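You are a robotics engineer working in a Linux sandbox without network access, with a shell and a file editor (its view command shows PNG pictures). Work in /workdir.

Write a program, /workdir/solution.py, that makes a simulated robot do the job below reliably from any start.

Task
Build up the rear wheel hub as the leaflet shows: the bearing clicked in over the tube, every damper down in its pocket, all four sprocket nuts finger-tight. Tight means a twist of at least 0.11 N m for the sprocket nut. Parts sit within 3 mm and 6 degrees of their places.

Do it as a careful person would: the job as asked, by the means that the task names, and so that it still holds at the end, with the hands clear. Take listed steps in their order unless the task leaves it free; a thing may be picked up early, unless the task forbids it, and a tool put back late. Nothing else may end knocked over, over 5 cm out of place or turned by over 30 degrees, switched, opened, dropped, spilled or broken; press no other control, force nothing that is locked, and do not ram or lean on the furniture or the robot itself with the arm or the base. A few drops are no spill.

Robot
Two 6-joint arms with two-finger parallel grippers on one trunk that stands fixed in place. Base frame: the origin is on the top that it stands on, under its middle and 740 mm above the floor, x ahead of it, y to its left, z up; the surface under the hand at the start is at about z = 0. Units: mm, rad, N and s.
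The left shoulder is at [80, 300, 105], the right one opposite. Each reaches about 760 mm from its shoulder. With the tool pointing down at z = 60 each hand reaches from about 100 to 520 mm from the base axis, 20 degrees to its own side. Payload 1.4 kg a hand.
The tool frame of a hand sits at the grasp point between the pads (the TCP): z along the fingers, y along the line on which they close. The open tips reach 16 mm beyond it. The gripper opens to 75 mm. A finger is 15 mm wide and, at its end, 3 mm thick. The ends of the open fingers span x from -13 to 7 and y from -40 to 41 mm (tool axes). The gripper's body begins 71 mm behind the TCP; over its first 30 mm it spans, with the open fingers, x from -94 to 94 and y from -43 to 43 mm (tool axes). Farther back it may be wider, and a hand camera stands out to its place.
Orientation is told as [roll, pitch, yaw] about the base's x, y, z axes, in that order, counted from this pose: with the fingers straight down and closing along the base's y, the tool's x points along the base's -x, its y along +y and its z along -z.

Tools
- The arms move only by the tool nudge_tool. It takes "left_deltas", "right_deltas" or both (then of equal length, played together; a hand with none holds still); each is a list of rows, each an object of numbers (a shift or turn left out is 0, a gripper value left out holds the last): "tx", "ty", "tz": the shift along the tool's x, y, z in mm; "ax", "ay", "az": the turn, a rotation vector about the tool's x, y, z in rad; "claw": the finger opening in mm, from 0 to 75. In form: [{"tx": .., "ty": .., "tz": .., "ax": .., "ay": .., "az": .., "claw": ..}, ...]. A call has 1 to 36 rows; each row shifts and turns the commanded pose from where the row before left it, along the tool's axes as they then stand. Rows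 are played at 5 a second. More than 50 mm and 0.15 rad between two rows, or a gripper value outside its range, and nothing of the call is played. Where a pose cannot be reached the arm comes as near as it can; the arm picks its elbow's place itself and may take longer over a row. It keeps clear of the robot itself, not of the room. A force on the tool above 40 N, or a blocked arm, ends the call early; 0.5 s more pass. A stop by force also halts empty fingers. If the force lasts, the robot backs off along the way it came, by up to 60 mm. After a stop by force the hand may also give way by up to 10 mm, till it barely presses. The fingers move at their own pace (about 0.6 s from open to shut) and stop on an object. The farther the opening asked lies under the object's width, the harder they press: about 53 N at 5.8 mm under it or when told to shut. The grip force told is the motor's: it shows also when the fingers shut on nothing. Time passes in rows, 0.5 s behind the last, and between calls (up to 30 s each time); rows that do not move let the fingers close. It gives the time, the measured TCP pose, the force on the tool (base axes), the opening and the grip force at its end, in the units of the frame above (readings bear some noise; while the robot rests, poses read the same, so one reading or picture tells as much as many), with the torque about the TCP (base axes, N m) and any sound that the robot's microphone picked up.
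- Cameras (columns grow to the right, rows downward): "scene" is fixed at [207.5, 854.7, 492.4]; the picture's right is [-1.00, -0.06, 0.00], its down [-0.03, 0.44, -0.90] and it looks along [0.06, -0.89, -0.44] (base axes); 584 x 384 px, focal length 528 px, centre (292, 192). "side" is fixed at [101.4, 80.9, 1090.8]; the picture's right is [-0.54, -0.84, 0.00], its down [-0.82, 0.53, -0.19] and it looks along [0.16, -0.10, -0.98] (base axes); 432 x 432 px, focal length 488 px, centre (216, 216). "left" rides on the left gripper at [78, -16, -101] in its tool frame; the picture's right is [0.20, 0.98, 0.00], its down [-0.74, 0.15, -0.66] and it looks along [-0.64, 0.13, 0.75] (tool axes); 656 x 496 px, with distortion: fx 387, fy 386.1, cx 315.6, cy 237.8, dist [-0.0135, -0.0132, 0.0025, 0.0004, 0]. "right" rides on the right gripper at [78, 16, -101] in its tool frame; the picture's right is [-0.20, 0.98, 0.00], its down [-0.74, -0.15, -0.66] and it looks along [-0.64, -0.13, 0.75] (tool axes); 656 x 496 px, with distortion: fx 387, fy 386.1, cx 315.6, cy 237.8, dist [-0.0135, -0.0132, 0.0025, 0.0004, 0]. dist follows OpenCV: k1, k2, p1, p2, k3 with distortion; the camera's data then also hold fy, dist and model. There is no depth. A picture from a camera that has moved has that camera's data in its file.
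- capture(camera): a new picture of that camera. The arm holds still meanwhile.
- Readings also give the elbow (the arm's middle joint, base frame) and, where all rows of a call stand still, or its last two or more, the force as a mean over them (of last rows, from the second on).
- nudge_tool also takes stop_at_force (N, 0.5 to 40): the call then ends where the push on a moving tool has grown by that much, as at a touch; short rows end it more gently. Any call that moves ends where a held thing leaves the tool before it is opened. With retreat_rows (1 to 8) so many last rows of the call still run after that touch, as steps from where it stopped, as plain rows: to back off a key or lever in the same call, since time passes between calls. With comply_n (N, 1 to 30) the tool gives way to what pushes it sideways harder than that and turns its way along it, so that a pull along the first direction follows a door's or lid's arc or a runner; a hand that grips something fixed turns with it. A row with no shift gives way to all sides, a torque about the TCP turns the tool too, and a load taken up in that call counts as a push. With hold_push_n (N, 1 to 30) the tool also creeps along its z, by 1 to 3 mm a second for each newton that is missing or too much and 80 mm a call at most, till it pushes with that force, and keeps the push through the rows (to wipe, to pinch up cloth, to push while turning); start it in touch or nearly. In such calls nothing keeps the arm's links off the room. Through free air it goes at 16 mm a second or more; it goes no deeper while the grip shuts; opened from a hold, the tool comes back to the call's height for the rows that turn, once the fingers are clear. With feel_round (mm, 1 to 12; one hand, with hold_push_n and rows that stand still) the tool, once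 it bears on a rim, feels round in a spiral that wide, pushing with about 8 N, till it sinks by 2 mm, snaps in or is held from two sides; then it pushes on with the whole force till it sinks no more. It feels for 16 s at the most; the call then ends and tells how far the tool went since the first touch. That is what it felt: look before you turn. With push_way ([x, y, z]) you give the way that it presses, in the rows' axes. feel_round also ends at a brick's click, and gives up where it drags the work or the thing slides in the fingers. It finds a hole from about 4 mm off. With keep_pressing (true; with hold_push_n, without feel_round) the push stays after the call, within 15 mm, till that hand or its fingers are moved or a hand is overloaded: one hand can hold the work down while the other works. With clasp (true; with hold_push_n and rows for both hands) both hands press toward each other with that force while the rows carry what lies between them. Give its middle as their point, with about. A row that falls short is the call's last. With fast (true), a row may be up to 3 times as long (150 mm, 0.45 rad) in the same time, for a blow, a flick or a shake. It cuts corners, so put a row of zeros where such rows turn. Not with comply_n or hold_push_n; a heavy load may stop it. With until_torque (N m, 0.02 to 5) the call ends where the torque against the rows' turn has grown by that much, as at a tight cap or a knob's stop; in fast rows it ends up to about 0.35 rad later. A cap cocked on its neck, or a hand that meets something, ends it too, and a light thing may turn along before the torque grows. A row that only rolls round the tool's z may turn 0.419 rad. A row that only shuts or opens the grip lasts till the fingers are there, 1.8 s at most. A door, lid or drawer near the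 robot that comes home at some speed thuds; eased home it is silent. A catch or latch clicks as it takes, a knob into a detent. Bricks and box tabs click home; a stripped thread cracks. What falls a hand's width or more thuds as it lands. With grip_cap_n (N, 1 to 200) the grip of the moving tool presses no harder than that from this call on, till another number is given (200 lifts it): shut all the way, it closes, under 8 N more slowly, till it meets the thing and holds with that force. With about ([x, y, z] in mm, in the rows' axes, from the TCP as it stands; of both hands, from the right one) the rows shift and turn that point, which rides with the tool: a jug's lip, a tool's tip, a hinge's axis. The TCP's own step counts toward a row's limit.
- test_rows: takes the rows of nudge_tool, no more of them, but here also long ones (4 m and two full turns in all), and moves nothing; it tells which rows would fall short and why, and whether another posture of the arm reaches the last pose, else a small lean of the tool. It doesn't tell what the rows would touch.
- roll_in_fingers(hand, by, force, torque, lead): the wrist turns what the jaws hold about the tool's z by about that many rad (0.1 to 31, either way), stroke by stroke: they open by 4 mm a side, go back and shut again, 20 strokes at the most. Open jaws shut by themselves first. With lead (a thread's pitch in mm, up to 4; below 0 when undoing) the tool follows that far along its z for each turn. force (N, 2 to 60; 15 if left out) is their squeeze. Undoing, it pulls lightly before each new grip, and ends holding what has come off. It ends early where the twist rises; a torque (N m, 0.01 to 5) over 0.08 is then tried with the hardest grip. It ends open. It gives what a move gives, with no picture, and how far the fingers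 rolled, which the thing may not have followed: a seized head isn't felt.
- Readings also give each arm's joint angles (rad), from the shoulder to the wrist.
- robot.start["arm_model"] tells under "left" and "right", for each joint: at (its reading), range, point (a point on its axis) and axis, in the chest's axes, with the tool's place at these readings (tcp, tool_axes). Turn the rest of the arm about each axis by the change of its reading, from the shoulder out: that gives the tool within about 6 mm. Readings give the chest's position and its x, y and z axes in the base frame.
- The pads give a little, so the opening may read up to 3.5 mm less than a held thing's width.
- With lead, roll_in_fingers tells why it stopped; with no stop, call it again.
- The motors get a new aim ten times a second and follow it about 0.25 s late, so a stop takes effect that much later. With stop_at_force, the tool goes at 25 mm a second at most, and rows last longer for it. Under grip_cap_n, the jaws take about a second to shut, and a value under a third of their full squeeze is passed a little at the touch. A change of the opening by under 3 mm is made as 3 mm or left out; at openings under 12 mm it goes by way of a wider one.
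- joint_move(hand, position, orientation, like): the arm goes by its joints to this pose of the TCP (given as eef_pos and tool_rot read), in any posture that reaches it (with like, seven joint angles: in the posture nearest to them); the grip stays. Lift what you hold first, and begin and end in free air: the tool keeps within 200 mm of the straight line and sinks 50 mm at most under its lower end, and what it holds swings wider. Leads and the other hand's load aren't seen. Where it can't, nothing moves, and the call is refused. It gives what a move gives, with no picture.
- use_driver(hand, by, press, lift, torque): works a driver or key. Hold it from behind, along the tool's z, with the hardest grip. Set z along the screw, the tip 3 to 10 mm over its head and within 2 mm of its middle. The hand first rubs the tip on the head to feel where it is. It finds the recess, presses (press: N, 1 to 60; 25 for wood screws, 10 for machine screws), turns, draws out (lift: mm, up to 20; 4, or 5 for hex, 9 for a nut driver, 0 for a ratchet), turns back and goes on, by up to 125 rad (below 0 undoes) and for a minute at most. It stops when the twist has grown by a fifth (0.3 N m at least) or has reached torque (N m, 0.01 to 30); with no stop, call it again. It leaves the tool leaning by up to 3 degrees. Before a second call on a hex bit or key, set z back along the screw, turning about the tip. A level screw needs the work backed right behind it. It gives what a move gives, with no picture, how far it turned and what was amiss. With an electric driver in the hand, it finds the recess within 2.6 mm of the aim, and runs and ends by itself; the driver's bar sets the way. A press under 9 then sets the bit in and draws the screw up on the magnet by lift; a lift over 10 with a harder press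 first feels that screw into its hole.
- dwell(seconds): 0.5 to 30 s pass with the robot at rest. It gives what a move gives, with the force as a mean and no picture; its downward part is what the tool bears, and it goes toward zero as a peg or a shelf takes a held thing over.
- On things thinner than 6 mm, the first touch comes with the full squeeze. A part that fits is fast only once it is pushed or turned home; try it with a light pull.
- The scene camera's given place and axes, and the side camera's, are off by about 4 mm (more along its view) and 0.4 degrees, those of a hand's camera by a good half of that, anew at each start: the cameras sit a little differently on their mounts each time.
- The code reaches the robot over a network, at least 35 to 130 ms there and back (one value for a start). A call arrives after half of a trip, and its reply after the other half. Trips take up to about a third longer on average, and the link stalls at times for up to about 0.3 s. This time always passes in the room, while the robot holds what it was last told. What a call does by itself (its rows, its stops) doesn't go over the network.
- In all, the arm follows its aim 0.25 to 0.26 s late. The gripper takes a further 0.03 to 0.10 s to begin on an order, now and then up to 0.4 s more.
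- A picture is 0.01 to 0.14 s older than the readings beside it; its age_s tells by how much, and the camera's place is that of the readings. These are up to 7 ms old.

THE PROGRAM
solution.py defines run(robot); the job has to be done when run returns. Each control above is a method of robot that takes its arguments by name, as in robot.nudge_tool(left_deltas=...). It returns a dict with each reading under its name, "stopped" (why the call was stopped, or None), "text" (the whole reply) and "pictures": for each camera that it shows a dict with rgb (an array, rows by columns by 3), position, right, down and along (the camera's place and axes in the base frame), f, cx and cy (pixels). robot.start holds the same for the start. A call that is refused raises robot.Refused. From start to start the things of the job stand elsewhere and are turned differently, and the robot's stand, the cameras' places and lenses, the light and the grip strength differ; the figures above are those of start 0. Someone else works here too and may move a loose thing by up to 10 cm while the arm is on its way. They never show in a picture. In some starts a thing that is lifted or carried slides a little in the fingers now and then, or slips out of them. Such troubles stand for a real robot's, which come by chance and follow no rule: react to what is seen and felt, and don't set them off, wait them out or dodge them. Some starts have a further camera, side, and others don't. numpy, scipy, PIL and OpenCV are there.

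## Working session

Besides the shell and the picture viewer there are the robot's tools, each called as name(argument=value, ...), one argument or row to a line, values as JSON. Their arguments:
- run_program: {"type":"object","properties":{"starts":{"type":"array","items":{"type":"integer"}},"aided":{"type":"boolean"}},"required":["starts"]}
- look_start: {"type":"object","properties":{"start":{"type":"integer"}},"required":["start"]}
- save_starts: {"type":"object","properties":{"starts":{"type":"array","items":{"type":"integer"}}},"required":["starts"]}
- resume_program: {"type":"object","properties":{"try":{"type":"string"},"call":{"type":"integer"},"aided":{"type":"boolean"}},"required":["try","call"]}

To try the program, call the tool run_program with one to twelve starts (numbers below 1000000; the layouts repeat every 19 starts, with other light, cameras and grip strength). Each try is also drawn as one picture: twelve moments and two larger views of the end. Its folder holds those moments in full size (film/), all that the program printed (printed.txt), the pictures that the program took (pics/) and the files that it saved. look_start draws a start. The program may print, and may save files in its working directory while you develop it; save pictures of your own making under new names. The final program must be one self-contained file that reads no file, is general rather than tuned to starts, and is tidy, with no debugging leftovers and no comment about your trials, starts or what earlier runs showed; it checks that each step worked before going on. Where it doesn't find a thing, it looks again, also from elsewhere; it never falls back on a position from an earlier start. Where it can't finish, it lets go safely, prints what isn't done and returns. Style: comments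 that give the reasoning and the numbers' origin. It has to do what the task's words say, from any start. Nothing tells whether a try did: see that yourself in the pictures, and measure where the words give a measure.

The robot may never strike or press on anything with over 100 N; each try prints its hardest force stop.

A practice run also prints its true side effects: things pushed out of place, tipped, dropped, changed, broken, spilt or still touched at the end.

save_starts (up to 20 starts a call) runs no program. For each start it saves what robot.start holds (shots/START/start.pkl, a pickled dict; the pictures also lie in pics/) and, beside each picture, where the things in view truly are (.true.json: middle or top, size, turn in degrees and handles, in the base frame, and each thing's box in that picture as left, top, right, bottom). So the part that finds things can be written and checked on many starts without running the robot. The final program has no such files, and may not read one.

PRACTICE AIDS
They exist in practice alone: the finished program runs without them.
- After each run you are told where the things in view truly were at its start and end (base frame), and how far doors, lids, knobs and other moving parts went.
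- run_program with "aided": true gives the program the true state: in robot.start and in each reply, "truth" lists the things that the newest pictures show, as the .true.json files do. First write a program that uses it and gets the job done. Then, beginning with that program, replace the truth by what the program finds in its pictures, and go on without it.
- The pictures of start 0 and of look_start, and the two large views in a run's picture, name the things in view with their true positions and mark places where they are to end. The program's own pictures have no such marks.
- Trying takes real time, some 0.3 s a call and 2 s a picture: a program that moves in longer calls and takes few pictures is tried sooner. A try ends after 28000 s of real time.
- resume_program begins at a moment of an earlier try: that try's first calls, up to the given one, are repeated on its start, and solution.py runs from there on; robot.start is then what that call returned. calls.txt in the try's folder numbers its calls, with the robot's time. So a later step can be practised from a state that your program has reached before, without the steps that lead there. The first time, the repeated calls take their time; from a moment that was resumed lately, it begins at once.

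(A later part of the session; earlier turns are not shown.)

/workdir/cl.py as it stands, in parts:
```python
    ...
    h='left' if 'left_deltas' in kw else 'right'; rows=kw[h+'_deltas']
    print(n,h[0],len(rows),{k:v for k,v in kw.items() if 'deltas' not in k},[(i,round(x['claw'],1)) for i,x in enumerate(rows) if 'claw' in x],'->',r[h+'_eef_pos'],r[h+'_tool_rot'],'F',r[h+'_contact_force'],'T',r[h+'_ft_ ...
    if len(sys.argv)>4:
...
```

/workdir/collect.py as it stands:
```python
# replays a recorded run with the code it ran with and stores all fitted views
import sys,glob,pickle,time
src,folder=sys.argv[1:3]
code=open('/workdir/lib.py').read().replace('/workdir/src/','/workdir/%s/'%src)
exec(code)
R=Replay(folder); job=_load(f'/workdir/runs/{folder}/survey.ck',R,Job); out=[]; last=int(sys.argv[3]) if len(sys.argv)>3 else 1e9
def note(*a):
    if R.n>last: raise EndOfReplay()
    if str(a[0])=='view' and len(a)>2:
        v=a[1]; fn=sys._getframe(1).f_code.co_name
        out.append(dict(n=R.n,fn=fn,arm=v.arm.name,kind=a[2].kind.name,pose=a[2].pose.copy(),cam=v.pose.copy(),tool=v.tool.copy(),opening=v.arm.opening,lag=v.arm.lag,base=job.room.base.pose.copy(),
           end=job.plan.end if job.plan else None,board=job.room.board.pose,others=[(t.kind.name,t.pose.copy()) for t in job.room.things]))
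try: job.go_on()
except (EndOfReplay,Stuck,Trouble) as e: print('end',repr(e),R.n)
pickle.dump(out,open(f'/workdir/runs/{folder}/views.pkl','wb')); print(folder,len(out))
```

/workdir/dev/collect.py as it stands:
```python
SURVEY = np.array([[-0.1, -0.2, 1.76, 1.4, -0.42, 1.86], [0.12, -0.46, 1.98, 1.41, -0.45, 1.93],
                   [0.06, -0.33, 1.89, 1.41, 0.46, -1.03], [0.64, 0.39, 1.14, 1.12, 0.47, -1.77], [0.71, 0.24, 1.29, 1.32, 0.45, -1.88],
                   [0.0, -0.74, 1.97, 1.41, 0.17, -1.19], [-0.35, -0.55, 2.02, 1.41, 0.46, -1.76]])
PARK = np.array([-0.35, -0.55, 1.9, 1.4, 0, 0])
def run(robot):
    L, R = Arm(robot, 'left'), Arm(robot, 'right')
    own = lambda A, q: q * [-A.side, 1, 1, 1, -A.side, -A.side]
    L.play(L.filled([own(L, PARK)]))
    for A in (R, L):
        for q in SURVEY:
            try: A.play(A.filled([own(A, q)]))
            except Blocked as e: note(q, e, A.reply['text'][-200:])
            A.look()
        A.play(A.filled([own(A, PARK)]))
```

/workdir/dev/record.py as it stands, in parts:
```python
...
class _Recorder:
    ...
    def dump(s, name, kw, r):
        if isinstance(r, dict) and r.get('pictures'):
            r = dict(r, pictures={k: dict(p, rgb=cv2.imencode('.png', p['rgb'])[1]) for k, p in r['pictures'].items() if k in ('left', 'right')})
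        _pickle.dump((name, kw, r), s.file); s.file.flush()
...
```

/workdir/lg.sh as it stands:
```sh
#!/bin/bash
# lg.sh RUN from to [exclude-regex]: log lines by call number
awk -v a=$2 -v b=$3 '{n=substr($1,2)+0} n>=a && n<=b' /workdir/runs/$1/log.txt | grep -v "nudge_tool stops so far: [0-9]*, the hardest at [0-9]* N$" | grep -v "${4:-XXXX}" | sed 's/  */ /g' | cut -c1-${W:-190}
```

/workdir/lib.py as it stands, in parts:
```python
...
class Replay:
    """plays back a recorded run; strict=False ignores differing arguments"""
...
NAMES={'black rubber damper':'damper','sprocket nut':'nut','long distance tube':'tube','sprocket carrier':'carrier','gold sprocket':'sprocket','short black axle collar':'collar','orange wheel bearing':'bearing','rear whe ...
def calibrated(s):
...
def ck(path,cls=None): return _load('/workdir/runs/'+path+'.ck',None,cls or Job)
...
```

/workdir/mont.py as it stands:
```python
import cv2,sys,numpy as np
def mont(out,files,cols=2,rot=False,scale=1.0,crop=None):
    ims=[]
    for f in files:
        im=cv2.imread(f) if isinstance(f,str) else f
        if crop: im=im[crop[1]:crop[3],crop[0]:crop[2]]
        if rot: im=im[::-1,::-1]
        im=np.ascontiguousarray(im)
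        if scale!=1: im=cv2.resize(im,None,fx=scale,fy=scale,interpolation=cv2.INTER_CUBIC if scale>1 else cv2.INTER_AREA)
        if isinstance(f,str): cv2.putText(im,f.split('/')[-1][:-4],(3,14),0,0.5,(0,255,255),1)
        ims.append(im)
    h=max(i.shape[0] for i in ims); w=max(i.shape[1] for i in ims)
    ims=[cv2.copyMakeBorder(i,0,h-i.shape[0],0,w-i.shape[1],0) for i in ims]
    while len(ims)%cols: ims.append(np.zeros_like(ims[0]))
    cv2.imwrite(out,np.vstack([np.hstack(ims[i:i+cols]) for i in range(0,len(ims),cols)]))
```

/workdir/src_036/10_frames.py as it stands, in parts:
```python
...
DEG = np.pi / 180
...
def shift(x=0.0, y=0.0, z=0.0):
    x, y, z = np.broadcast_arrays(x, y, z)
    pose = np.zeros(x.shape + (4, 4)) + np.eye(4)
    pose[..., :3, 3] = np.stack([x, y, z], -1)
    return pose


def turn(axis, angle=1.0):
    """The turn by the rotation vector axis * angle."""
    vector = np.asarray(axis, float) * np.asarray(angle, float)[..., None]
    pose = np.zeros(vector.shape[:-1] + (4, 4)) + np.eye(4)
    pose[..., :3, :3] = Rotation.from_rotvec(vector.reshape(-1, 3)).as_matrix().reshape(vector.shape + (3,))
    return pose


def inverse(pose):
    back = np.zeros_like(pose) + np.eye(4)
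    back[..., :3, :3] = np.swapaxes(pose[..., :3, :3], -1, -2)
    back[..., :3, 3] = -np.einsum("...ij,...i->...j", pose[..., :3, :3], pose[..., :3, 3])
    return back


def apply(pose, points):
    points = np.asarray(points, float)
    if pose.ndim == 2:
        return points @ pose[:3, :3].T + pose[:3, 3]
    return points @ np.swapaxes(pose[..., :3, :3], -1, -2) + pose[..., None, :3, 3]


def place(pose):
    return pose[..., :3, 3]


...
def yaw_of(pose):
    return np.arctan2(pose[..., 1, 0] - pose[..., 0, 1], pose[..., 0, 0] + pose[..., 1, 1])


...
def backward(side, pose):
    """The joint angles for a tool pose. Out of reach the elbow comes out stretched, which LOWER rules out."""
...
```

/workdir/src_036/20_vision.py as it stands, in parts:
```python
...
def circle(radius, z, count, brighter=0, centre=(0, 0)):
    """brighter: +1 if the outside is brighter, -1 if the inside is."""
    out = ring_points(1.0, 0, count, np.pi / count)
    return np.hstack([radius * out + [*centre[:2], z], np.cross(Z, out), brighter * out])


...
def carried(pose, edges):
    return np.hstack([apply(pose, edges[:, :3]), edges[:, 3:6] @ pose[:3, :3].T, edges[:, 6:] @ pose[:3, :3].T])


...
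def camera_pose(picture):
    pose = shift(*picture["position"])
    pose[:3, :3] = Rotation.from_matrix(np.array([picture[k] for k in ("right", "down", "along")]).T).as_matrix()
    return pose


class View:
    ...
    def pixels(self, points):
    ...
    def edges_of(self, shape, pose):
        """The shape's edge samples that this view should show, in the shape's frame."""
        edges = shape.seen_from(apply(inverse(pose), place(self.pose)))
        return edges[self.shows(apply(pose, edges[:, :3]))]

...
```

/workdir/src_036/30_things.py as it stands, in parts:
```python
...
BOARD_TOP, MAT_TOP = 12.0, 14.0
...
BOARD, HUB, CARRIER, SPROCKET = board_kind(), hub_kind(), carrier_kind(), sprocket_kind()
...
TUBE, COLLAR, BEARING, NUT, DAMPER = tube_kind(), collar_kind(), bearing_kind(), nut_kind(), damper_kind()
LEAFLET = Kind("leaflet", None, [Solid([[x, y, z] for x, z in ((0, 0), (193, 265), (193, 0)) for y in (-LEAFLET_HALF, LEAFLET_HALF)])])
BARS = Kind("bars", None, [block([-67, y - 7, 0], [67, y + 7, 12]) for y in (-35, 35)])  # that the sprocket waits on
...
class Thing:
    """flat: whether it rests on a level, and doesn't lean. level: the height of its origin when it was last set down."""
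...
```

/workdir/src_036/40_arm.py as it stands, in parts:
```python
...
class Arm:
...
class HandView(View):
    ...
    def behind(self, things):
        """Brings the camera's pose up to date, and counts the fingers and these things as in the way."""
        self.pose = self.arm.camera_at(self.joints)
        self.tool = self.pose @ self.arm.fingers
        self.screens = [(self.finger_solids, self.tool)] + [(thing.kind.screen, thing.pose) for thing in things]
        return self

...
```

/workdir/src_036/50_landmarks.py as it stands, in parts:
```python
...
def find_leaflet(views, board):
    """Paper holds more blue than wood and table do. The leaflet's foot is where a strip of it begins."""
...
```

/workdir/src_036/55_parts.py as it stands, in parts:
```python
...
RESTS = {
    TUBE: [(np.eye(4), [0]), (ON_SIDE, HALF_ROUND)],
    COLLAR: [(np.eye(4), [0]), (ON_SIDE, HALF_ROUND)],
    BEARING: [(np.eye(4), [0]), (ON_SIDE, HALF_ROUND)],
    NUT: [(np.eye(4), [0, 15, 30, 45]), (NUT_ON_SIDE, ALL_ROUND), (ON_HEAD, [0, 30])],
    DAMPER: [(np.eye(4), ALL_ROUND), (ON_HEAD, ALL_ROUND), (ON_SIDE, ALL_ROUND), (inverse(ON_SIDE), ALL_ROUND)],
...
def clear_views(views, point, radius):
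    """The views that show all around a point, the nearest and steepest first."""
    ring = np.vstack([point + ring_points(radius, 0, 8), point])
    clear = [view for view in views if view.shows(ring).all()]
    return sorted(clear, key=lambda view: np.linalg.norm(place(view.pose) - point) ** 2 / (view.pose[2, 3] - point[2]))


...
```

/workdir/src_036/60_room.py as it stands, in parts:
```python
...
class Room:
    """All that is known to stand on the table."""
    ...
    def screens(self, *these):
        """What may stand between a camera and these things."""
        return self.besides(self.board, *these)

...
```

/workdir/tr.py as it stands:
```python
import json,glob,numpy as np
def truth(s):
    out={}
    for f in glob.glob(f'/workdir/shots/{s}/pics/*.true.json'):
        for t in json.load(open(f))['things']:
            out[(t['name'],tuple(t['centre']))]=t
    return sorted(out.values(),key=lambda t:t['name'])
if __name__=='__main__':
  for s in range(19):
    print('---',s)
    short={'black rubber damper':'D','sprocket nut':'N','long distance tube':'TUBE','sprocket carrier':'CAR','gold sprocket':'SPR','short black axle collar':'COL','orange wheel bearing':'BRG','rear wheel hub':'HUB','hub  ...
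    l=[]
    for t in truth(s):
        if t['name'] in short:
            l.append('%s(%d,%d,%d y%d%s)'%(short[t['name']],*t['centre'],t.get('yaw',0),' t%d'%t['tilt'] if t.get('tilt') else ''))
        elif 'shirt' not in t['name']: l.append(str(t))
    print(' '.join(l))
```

View /workdir/v/a.png

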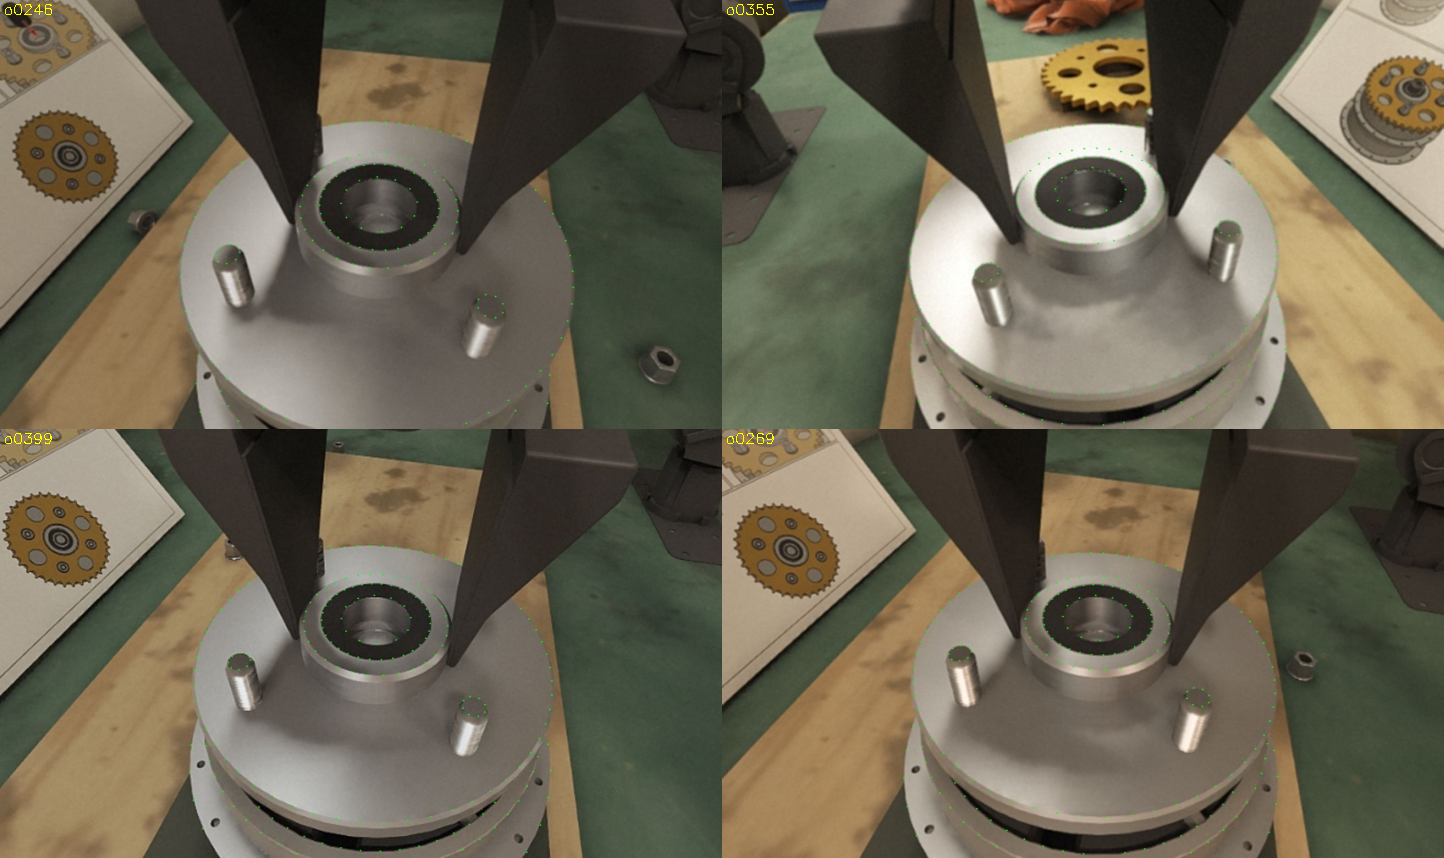

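```bash
cd /workdir; cat t5.py; ls runs | grep "03[56]"; ls runs/035_start40 | grep -v "^o0" ; python3 tr.py | cut -c1-420
```

```text
from lib import *
import sys
import lib; lib.note=lambda *a: None
for s in sys.argv[1:]:
    arms,views,L,T,W=calibrated(s); board=L[BOARD]; t=time.time()
    known=[L[HUB],L[CARRIER],L[SPROCKET],find_leaflet(views,board),Thing(STAND,np.eye(4))]
    F=find_parts(views,views,board,L[HUB].pose,known,[TUBE,BEARING,COLLAR]+[DAMPER,NUT]*4)
    print('==',s,int(s)%19,len(F),round(time.time()-t),"s",flush=True)
    for f in F:
        name,p,tr=min(T,key=lambda x:np.linalg.norm(x[1]-f.middle))
        if name!=f.kind.name or np.linalg.norm(p-f.middle)>2.5 or tilt_of(f.pose)>.1: print('  ',f.kind.name,f.middle.round(),'tilt',int(tilt_of(f.pose)/DEG),'| true',name,tr['tilt'],'err %.1f'%np.linalg.norm(p-f.middle),'views',f.witnesses,'s %d c %.2f'%(f.score,f.contrast),'' if name==f.kind.name and np.linalg.norm(p-f.middle)<4 else 'BAD')
035_start38
035_start40
035_start41
035_start47
035_start49
036_start42
036_start44
036_start48
036_start56
036_start57
calls.pkl
calls.txt
film
film.png
left10.ck
left11.ck
left12.ck
left9.ck
log.txt
pics
printed.txt
solution.py
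survey.ck
views.pkl
--- 0
D(478,-142,22 y29) D(449,37,22 y-144) D(339,-272,22 y-81) D(435,-333,22 y110) SPR(392,282,29 y-90) BOARD(350,10,13 y-90) TUBE(217,50,34 y-81) BRG(149,13,6 y-129) HUB(315,10,49 y-90) COL(263,-274,24 y-95) CAR(280,170,33 y-90) N(390,-129,19 y40) N(439,-205,19 y172) N(197,-106,7 y-58) N(242,-336,19 y88)
--- 1
D(463,2,22 y144) D(430,-95,22 y-2) D(328,-197,22 y109) D(256,-323,17 y-67 t25) SPR(392,332,29 y-90) BOARD(350,60,13 y-90) TUBE(185,-19,22 y-82) BRG(148,-94,6 y-161) HUB(315,60,49 y-90) COL(180,-202,12 y69) CAR(280,220,33 y-90) N(319,-135,19 y179) N(377,-51,19 y-150) N(203,97,7 y-133) N(417,-330,7 y-48)
--- 2
D(431,-15,22 y162) D(448,-117,22 y-152) D(445,-228,22 y149) D(307,-295,22 y-122) SPR(392,332,29 y-90) {'name': 'hub leaflet', 'centre': [628.0, 82.0, 133.0], 'size': [420.0, 193.0, 265.0], 'yaw': -90.0, 'tilt': 0, 'foot_top_z': [0.0, 265.0], 'box': [-32, 216, 275, 508]} BOARD(350,60,13 y-90) TUBE(158,65,22 y-9) BRG(127,-122,6 y-49) HUB(315,60,49 y-90) COL(223,-241,24 y-22) CAR(280,220,33 y-90) N(323,-109,19 y165) N(4
--- 3
D(395,-152,22 y80) D(452,125,22 y-143) D(312,-286,22 y34) D(411,-238,22 y-152) SPR(392,332,29 y-90) {'name': 'hub leaflet', 'centre': [622.0, -48.0, 133.0], 'size': [420.0, 193.0, 265.0], 'yaw': -91.0, 'tilt': 0, 'foot_top_z': [0.0, 265.0], 'box': [-32, 173, 111, 506]} BOARD(350,60,13 y-90) TUBE(260,-179,34 y53) BRG(196,-139,6 y105) HUB(315,60,49 y-90) COL(232,-274,24 y103) CAR(280,220,33 y-90) N(291,-117,19 y6) N(12
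--- 4
D(451,-82,22 y-175) D(444,-199,22 y-81) D(478,-393,22 y82) D(444,-476,16 y-105 t24) SPR(392,182,29 y-90) {'name': 'hub leaflet', 'centre': [619.0, -135.0, 133.0], 'size': [420.0, 193.0, 265.0], 'yaw': -87.0, 'tilt': 0, 'foot_top_z': [0.0, 265.0], 'box': [-32, 171, 36, 329]} BOARD(350,-90,13 y-90) TUBE(179,-45,9 y90 t90) BRG(109,-122,6 y-48) HUB(315,-90,49 y-90) COL(234,-347,24 y61) CAR(280,70,33 y-90) N(197,-205,7 y6
--- 5
D(463,129,22 y-34) D(495,-188,17 y-6 t35) D(283,-247,22 y160) D(375,-375,17 y112 t22) SPR(392,282,29 y-90) BOARD(350,10,13 y-90) TUBE(178,-86,22 y-45) BRG(119,-36,6 y-120) HUB(315,10,49 y-90) COL(152,-260,12 y-69) CAR(280,170,33 y-90) N(293,-93,19 y42) N(460,50,19 y-12) N(153,16,7 y-100) N(484,-334,19 y-142)
--- 6
D(426,-86,22 y96) D(300,-101,22 y162) D(412,-202,22 y-90) D(415,-291,22 y-44) SPR(392,332,29 y-90) {'name': 'hub leaflet', 'centre': [627.0, 71.0, 133.0], 'size': [420.0, 193.0, 265.0], 'yaw': -89.0, 'tilt': 0, 'foot_top_z': [0.0, 265.0], 'box': [-32, 172, 266, 508]} BOARD(350,60,13 y-90) TUBE(175,-115,22 y116) BRG(224,-163,18 y-161) HUB(315,60,49 y-90) COL(197,-256,12 y27) CAR(280,220,33 y-90) N(499,-14,8 y-12 t101)
--- 7
D(461,5,22 y-55) D(299,-205,22 y12) D(480,-290,22 y121) D(308,-335,22 y169) SPR(392,282,29 y-90) BOARD(350,10,13 y-90) TUBE(185,-161,9 y90 t90) BRG(198,-20,12 y81 t21) HUB(315,10,49 y-90) COL(204,-261,12 y142) CAR(280,170,33 y-90) N(305,-137,19 y170) N(422,-69,19 y-31) N(103,-39,7 y161) N(350,-256,19 y-70)
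--- 8
D(316,-225,22 y2) D(428,-89,22 y-22) D(415,-374,22 y29) D(234,-415,21 y3 t19) SPR(342,232,29 y-90) BOARD(300,-40,13 y-90) TUBE(137,-184,22 y159) BRG(221,-172,18 y138) HUB(265,-40,49 y-90) COL(142,-328,12 y116) CAR(230,120,33 y-90) N(353,119,19 y-137) N(386,16,19 y94) N(133,-64,7 y45) N(287,-386,19 y4)
--- 9
D(462,-95,22 y-50) D(412,-186,22 y90) D(412,-252,22 y-90) D(359,-350,22 y92) SPR(392,282,29 y-90) BOARD(350,10,13 y-90) TUBE(342,-222,34 y-73) BRG(223,-101,18 y140) HUB(315,10,49 y-90) COL(273,-279,24 y-73) CAR(280,170,33 y-90) N(474,32,19 y71) N(481,105,19 y149) N(115,-198,7 y-15) N(487,-384,7 y-42)
--- 10
D(495,107,17 y-4 t36) D(310,-54,22 y114) D(283,-222,19 y177 t16) D(404,-232,10 y65) SPR(392,432,29 y-90) {'name': 'hub leaflet', 'centre': [623.0, 179.0, 133.0], 'size': [420.0, 193.0, 265.0], 'yaw': -90.0, 'tilt': 0, 'foot_top_z': [0.0, 265.0], 'box': [-32, 174, 377, 508]} BOARD(350,160,13 y-90) TUBE(183,35,22 y89) BRG(198,-41,12 y1 t21) HUB(315,160,49 y-90) COL(257,-139,24 y69) CAR(280,320,33 y-90) N(506,208,8 y-3 
--- 11
D(448,32,22 y-72) D(463,-119,22 y-129) D(499,-248,17 y25 t23) D(389,-303,22 y14) SPR(392,332,29 y-90) {'name': 'hub leaflet', 'centre': [625.0, 60.0, 133.0], 'size': [420.0, 193.0, 265.0], 'yaw': -90.0, 'tilt': 0, 'foot_top_z': [0.0, 265.0], 'box': [-32, 194, 243, 508]} BOARD(350,60,13 y-90) TUBE(150,-120,22 y-130) BRG(101,24,6 y-102) HUB(315,60,49 y-90) COL(233,-279,24 y-116) CAR(280,220,33 y-90) N(479,-58,19 y86) N
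--- 12
D(317,-168,22 y-14) D(460,46,22 y-80) D(469,-240,22 y174) D(383,-287,22 y79) SPR(392,332,29 y-90) {'name': 'hub leaflet', 'centre': [620.0, 44.0, 133.0], 'size': [420.0, 193.0, 265.0], 'yaw': -91.0, 'tilt': 0, 'foot_top_z': [0.0, 265.0], 'box': [-32, 249, 241, 508]} BOARD(350,60,13 y-90) TUBE(152,-115,22 y-136) BRG(199,-140,12 y-90 t22) HUB(315,60,49 y-90) COL(244,-273,24 y79) CAR(280,220,33 y-90) N(462,148,19 y62) N
--- 13
D(480,-66,22 y179) D(412,-136,22 y90) D(385,-214,22 y-173) D(453,-331,17 y-147 t14) SPR(392,332,29 y-90) {'name': 'hub leaflet', 'centre': [625.0, 60.0, 133.0], 'size': [420.0, 193.0, 265.0], 'yaw': -90.0, 'tilt': 0, 'foot_top_z': [0.0, 265.0], 'box': [-32, 188, 253, 508]} BOARD(350,60,13 y-90) TUBE(179,98,22 y-96) BRG(129,-28,6 y-112) HUB(315,60,49 y-90) COL(280,-252,24 y178) CAR(280,220,33 y-90) N(500,26,7 y-75) N(
--- 14
D(388,-122,22 y38) D(460,1,22 y-118) D(291,-301,22 y-171) D(449,-274,22 y114) SPR(392,332,29 y-90) {'name': 'hub leaflet', 'centre': [616.0, 62.0, 133.0], 'size': [420.0, 193.0, 265.0], 'yaw': -89.0, 'tilt': 0, 'foot_top_z': [0.0, 265.0], 'box': [-32, 196, 242, 508]} BOARD(350,60,13 y-90) TUBE(182,-61,22 y26) BRG(201,-163,13 y-42 t24) HUB(315,60,49 y-90) COL(224,-215,24 y-21) CAR(280,220,33 y-90) N(477,121,19 y-34) N
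--- 15
D(434,-2,22 y-149) D(412,-236,22 y90) D(505,-356,16 y-32 t19) D(274,-430,17 y149 t18) SPR(392,232,29 y-90) BOARD(350,-40,13 y-90) TUBE(218,-106,34 y20) BRG(137,-48,6 y50) HUB(315,-40,49 y-90) COL(184,-348,12 y111) CAR(280,120,33 y-90) N(471,-110,19 y117) N(309,-221,19 y93) N(236,-194,19 y23) N(292,-355,19 y-68)
--- 16
D(392,-5,22 y134) D(259,-246,22 y175) D(249,-426,16 y-114 t22) D(439,-432,10 y109) SPR(342,232,29 y-90) BOARD(300,-40,13 y-90) TUBE(127,-103,9 y91 t90) BRG(89,-64,6 y94) HUB(265,-40,49 y-90) COL(227,-318,24 y169) CAR(230,120,33 y-90) N(384,84,19 y-7) N(384,-117,19 y-101) N(120,7,7 y161) N(454,-285,7 y-91)
--- 17
D(472,72,22 y36) D(402,-154,22 y-111) D(359,-327,15 y89 t25) D(268,-286,22 y-95) SPR(392,332,29 y-90) {'name': 'hub leaflet', 'centre': [625.0, 60.0, 133.0], 'size': [420.0, 193.0, 265.0], 'yaw': -90.0, 'tilt': 0, 'foot_top_z': [0.0, 265.0], 'box': [-32, 233, 254, 508]} BOARD(350,60,13 y-90) TUBE(176,36,22 y174) BRG(169,95,6 y-136) HUB(315,60,49 y-90) COL(170,-223,12 y178) CAR(280,220,33 y-90) N(483,-108,19 y170) N(4
--- 18
D(498,6,19 y-19 t52) D(373,-153,22 y-163) D(270,-319,18 y113 t30) D(475,-202,22 y-57) SPR(392,332,29 y-90) {'name': 'hub leaflet', 'centre': [625.0, 60.0, 133.0], 'size': [420.0, 193.0, 265.0], 'yaw': -90.0, 'tilt': 0, 'foot_top_z': [0.0, 265.0], 'box': [-32, 178, 257, 508]} BOARD(350,60,13 y-90) TUBE(179,89,22 y-57) BRG(143,-27,6 y71) HUB(315,60,49 y-90) COL(186,-231,11 y90 t90) CAR(280,220,33 y-90) N(460,-94,19 y-4
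```

```bash
cd /workdir; cat v/col*.txt; python3 - <<'E'
from mont import mont
import cv2,numpy as np
fs=['036_start42/o0272','036_start42/o0283','036_start48/o0268','036_start48/o0303','036_start48/o0437','036_start48/o0372','036_start48/o0100','036_start48/o0137','036_start56/o0322']
ims=[]
for f in fs:
    im=cv2.imread('/workdir/runs/%s.jpg'%f)[270:720,450:900]
    im=(255*(im/255)**0.7).astype(np.uint8); cv2.putText(im,f[9:],(5,15),0,.5,(0,255,255)); ims.append(im)
cv2.imwrite('v/a.png',np.vstack([np.hstack(ims[i:i+3]) for i in (0,3,6)]))
E
```

```text
(no output)
```

View /workdir/v/a.png

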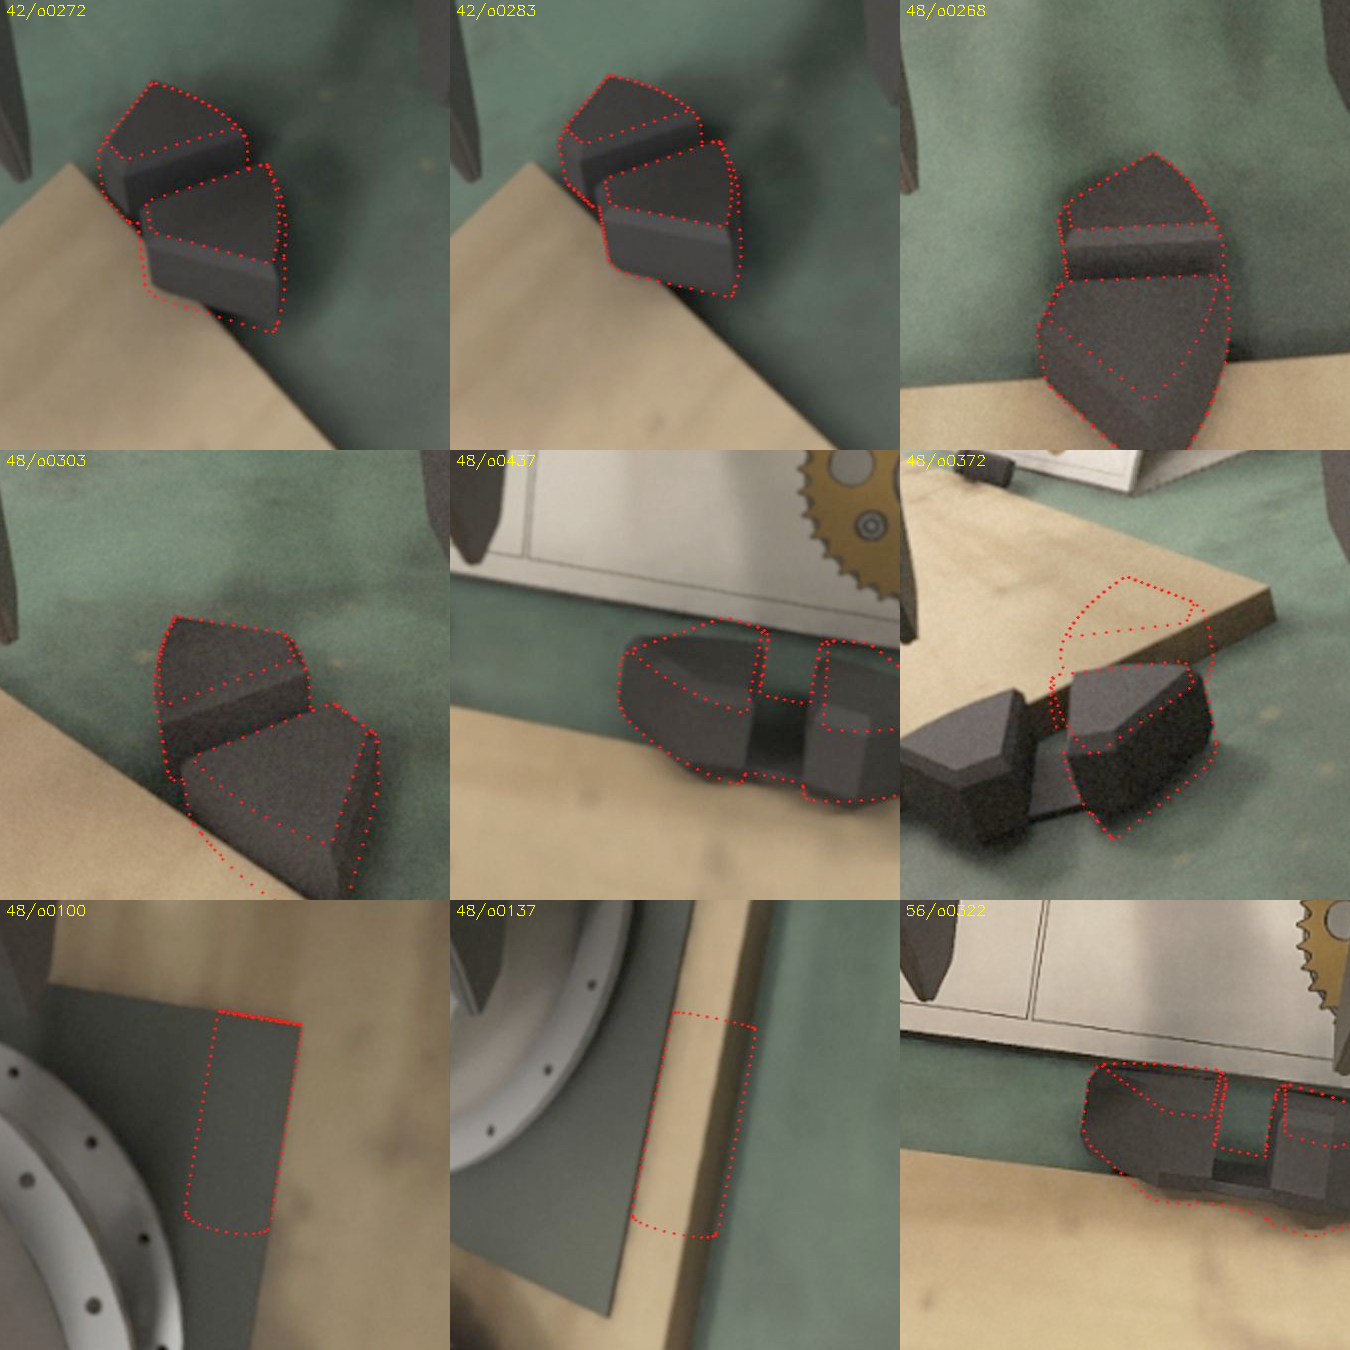

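```bash
cd /workdir; pkill -f collect.py
cat > ds.py <<'E'
# dev: perception data set from recorded runs
from lib import *
import lib, re, os
from tr import truth as layout_truth
RUNS=['007_start%d'%s for s in (23,24,25,26,27,29,31,34,35,37)]+['035_start%d'%s for s in (38,41,47,49)]+['036_start%d'%s for s in (42,44,48,56,57)]
KN={k.name:k for k in RESTS}
class Run:
    def __init__(s,name):
        s.name=name; s.start=int(name.split('start')[1]); s.R=R=Replay(name); s.arms={k:Arm(R,k) for k in ('left','right')}
        f=f'/workdir/runs/{name}/cal2.pkl'
        if not os.path.exists(f):
            if name.startswith('007'):
                arms,views,L,T,W=calibrated(s.start); lf=find_leaflet(views,L[BOARD]); L[LEAFLET]=lf; arms={a.name:a for a in arms}
            else:
                job=ck(name+'/survey'); arms={a.name:a for a in job.arms}; L={t.kind:t for t in job.room.things}
            pickle.dump(({k:(a.errors,a.fingers) for k,a in arms.items()},{k.name:L[k].pose for k in (BOARD,HUB,CARRIER,SPROCKET,LEAFLET) if L.get(k)}),open(f,'wb'))
        A,P=pickle.load(open(f,'rb'))
        for k,a in s.arms.items(): a.errors,a.fingers=A[k]
        s.L={k:Thing(k,P[k.name]) for k in (BOARD,HUB,CARRIER,SPROCKET,LEAFLET) if k.name in P}
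        s.board=s.L[BOARD]; tr=layout_truth(s.start%19); b=[t for t in tr if 'board' in t['name']][0]['centre']; W=s.board.pose@shift(-b[0],-b[1],0)
        s.T=[(KN[NAMES[t['name']]],apply(W,t['centre']),t['tilt']) for t in tr if NAMES.get(t['name']) in KN]
        s.room=room=Room(); room.things+=list(s.L.values())+[Thing(BARS,shift(*place(s.L[SPROCKET].pose)[:2],BOARD_TOP)@turn(Z,yaw_of(s.board.pose)))]
        room.board,room.base,room.assembly,room.mat=s.board,s.L[HUB],[s.L[HUB]],s.L[HUB].pose
        s.caps=[n for n,c in enumerate(R.calls) if c[0]=='capture']
        lg=f'/workdir/runs/{name}/log.txt'; s.log=open(lg).read().split('\n') if os.path.exists(lg) else []
    def view(s,n):
        name,kw,r=s.R.calls[n]; a=s.arms[kw['camera']]; p=r['pictures'][a.name]
        a.opening=next((c[2][a.name+'_gripper_width'] for c in s.R.calls[n::-1] if isinstance(c[2],dict) and a.name+'_gripper_width' in c[2]))
        a.joints=backward(a.side,camera_pose(p)@inverse(a.mount)); v=HandView(a,p); v.n=n; return v
    def survey(s): return [s.view(n) for n in s.caps[:14]]
    def lines(s,pat): return [(int(l[1:].split()[0]),l) for l in s.log if re.search(pat,l)]
    def nearest(s,p,kind=None):
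        return min((t for t in s.T if kind is None or t[0] is kind),key=lambda t:np.linalg.norm(t[1]-p))
def crop(v,things,point,half=40,size=240,label='',gm=0.75):
    px=v.pixels(np.array(point,float)); sc=size/(2*half*v.focal[0]/np.linalg.norm(place(v.pose)-point))
    M=np.array([[sc,0,size/2-sc*px[0]],[0,sc,size/2-sc*px[1]]]); im=cv2.warpAffine((255*(v.rgb[:,:,::-1]/255)**gm).astype(np.uint8),M,(size,size),flags=cv2.INTER_CUBIC)
    for t in things:
        E=carried(t.pose,v.edges_of(t.kind.shape,t.pose))
        for u in (v.pixels(E[:,:3])@M[:,:2].T+M[:,2]) if len(E) else []: cv2.circle(im,(int(u[0]*16),int(u[1]*16)),10,(0,0,255),-1,cv2.LINE_AA,4)
    im=np.ascontiguousarray(im[::-1,::-1])
    for i,l in enumerate(label.split('\n')): cv2.putText(im,l,(2,11+12*i),0,.38,(0,255,255),1,cv2.LINE_AA)
    return im
def sheet(ims,cols=6,out='/workdir/v/a.png'):
    ims=list(ims); ims+=[ims[0]*0]*(-len(ims)%cols); cv2.imwrite(out,np.vstack([np.hstack(ims[i:i+cols]) for i in range(0,len(ims),cols)]))
def quiet(): lib.note=lambda *a: None
E
cat > t23.py <<'E'
from ds import *
for name in RUNS: r=Run(name); print(name,r.start%19,len(r.caps),place(r.board.pose),round(yaw_of(r.board.pose)/DEG,1),len(r.T),LEAFLET in r.L,flush=True)
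r=Run('036_start48'); V=r.survey(); ims=[]
for k,p,tilt in r.T:
    if k is TUBE or k is NUT and tilt>50:
        for v in clear_views([v.behind(r.room.screens()) for v in V],p,8)[:4]: ims.append(crop(v,[],p,label='%s %d'%(k.name,v.n)))
sheet(ims,4)
E
python3 t23.py; ./lg.sh 036_start48 0 40 | cut -c1-330 | head -70
```

```text
007_start23 4 14 [352.08 -87.5    0.  ] 0.7 9 True
007_start24 5 14 [345.97   7.17   0.  ] -0.4 11 True
007_start25 6 14 [356.19  50.25   0.  ] -1.5 11 True
007_start26 7 14 [344.06   9.08   0.  ] -0.7 11 True
007_start27 8 14 [301.66 -39.43   0.  ] 0.9 11 True
007_start29 10 14 [344.08 157.22   0.  ] 0.3 11 True
007_start31 12 14 [348.6   69.71   0.  ] 1.2 9 True
007_start34 15 14 [336.32 -37.33   0.  ] 0.2 11 True
007_start35 16 14 [299.7  -43.38   0.  ] -0.1 11 True
007_start37 18 14 [361.57  54.88   0.  ] -0.5 11 True
035_start38 0 213 [359.88  11.06   0.  ] -0.2 11 True
035_start41 3 496 [350.49  58.74   0.  ] 0.4 10 True
035_start47 9 122 [348.46  14.17   0.  ] 0.8 11 True
035_start49 11 24 [348.41  57.45   0.  ] -0.5 11 True
036_start42 4 104 [353.25 -84.75   0.  ] 1.1 9 True
036_start44 6 296 [356.35  47.77   0.  ] -1.7 11 True
036_start48 10 181 [346.08 157.44   0.  ] 0.5 11 True
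036_start56 18 278 [360.96  56.43   0.  ] -0.4 11 True
036_start57 0 198 [358.82  10.61   0.  ] -0.4 11 True
[17 35s] fingers 0.79
[32 66s] fingers 0.79
[32 154s] first sightings [('hub', 'r', 0.8), ('hub', 'r', 0.78), ('sprocket', 'l', 0.79), ('carrier', 'l', 0.73), ('carrier', 'l', 0.82), ('sprocket', 'l', 0.85), ('carrier', 'l', 0.74), ('
[32 165s] sightings 27 misfit 1.0 2.5
[32 169s] sightings 27 misfit 1.4 3.1
[32 174s] sightings 27 misfit 1.8 3.7
[32 205s] at [ 259.37 -142.21 15. ] 3 5 collar 0 54 0.79 True
[32 272s] at [ 281.16 -201.64 15. ] 3 20 damper 13 69 0.62 True
[32 280s] at [309.9 -55.96 15. ] 2 5 damper 0 107 0.81 True
[32 287s] at [192.91 -55.96 15. ] 3 4 bearing 20 80 0.71 True
[32 305s] at [ 374.26 -227.39 15. ] 3 5 damper 0 88 0.72 True
[32 320s] at [ 203.91 -211.54 15. ] 2 15 tube 89 17 0.57 True
[32 354s] at [170.89 28.27 15. ] 3 20 tube 0 28 0.58 True
[32 391s] at [488.58 109.67 15. ] 3 20 damper 19 64 0.64 True
[32 393s] at [375.33 25.34 15. ] 3 5 nut 0 19 0.72 True
[32 399s] at [137.18 71.89 15. ] 2 15 nut 0 14 0.59 True
[32 405s] at [139.27 75.55 15. ] 2 15 nut 0 14 0.59 True
[32 431s] at [ 224.28 -223.77 15. ] 3 17 tube 89 11 0.53 False
[32 440s] at [ 203.42 -209.7 15. ] 3 20 tube 89 17 0.56 True
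[32 446s] at [274.81 253.21 15. ] 1 10 tube 90 12 0.54 False
[32 449s] at [387.45 234.6 15. ] 1 10 tube 89 25 0.65 True
[32 457s] at [237.18 269.06 15. ] 1 9 damper 0 17 0.55 False
[32 462s] at [299.82 253.94 15. ] 1 10 tube 89 16 0.56 True
[32 470s] at [389.71 356.22 15. ] 1 9 damper 0 21 0.5 False
[32 475s] at [396.22 356.18 15. ] 1 10 damper 0 16 0.55 False
[32 479s] at [ 341.46 -226.13 15. ] 3 5 damper 35 -31 0.32 False
[32 485s] at [ 319.66 -226.13 15. ] 3 2 damper 45 -30 0.31 False
[32 490s] at [309.04 259.1 15. ] 1 10 tube 0 16 0.53 False
[32 496s] at [402.53 445.75 15. ] 1 10 tube 89 14 0.56 True
[32 499s] at [356.03 364.14 15. ] 1 8 tube 90 16 0.66 False
[32 503s] at [354.61 364.1 15. ] 1 10 damper 0 16 0.56 False
[32 508s] at [444.44 432.3 15. ] 1 10 damper 0 22 0.56 True
[32 508s] [('stand', array([ 29., 0., 350.]), 0), ('hub', array([311., 158., 49.]), 0), ('carrier', array([275., 317., 33.]), 0), ('sprocket', array([387., 431., 29.]), 0), ('board', array([
[35 536s] seek ['nut', 'nut'] right [ 490. -141. 241.] []
[38 549s] seek ['nut', 'nut'] right [ 465. -494. 231.] []
 File "solution.py", line 2439, in run
 try: _run(rec)
 ~~~~^^^^^
 File "solution.py", line 2363, in run
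 job.build()
 ~~~~~~~~~^^
 File "solution.py", line 1925, in build
 self.go_on()
 ~~~~~~~~~~^^
 File "solution.py", line 1929, in go_on
 self.mount(self.to_do[0])
 ~~~~~~~~~~^^^^^^^^^^^^^^^
 File "solution.py", line 1944, in mount
 self.take(self.plan)
 ~~~~~~~~~^^^^^^^^^^^
 File "solution.py", line 2043, in take
 self.travel(arm, hover, OPEN if self.room.clearance(arm, hover, OPEN) > 5 else grip.opening)
 ~~~~~~~~~~~^^^^^^^^^^^^^^^^^^^^^^^^^^^^^^^^^^^^^^^^^^^^^^^^^^^^^^^^^^^^^^^^^^^^^^^^^^^^^^^^^
 File "solution.py", line 1683, in travel
 self.go(arm, goal, opening)
 ~~~~~~~^^^^^^^^^^^^^^^^^^^^
 File "solution.py", line 1690, in go
 arm.play(path, None if opening is None else {max(0, len(path) - 4): opening})
 ~~~~~~~~^^^^^^^^^^^^^^^^^^^^^^^^^^^^^^^^^^^^^^^^^^^^^^^^^^^^^^^^^^^^^^^^^^^^^
 File "solution.py", line 744, in play
 self.take(self.robot.nudge_tool(**{self.name + "_deltas": rows[first:first + 36]}, **options))
 ~~~~~~~~~~~~~~~~~~~~~^^^^^^^^^^^^^^^^^^^^^^^^^^^^^^^^^^^^^^^^^^^^^^^^^^^^^^^^^^^^^^
 File "solution.py", line 2383, in call
 if _time.time() - s.t0 > 4500 or s.troubles > 7: raise RuntimeError('watchdog')
 ^^^^^^^^^^^^^^^^^^^^^^^^^^^^^^
RuntimeError: watchdog
```

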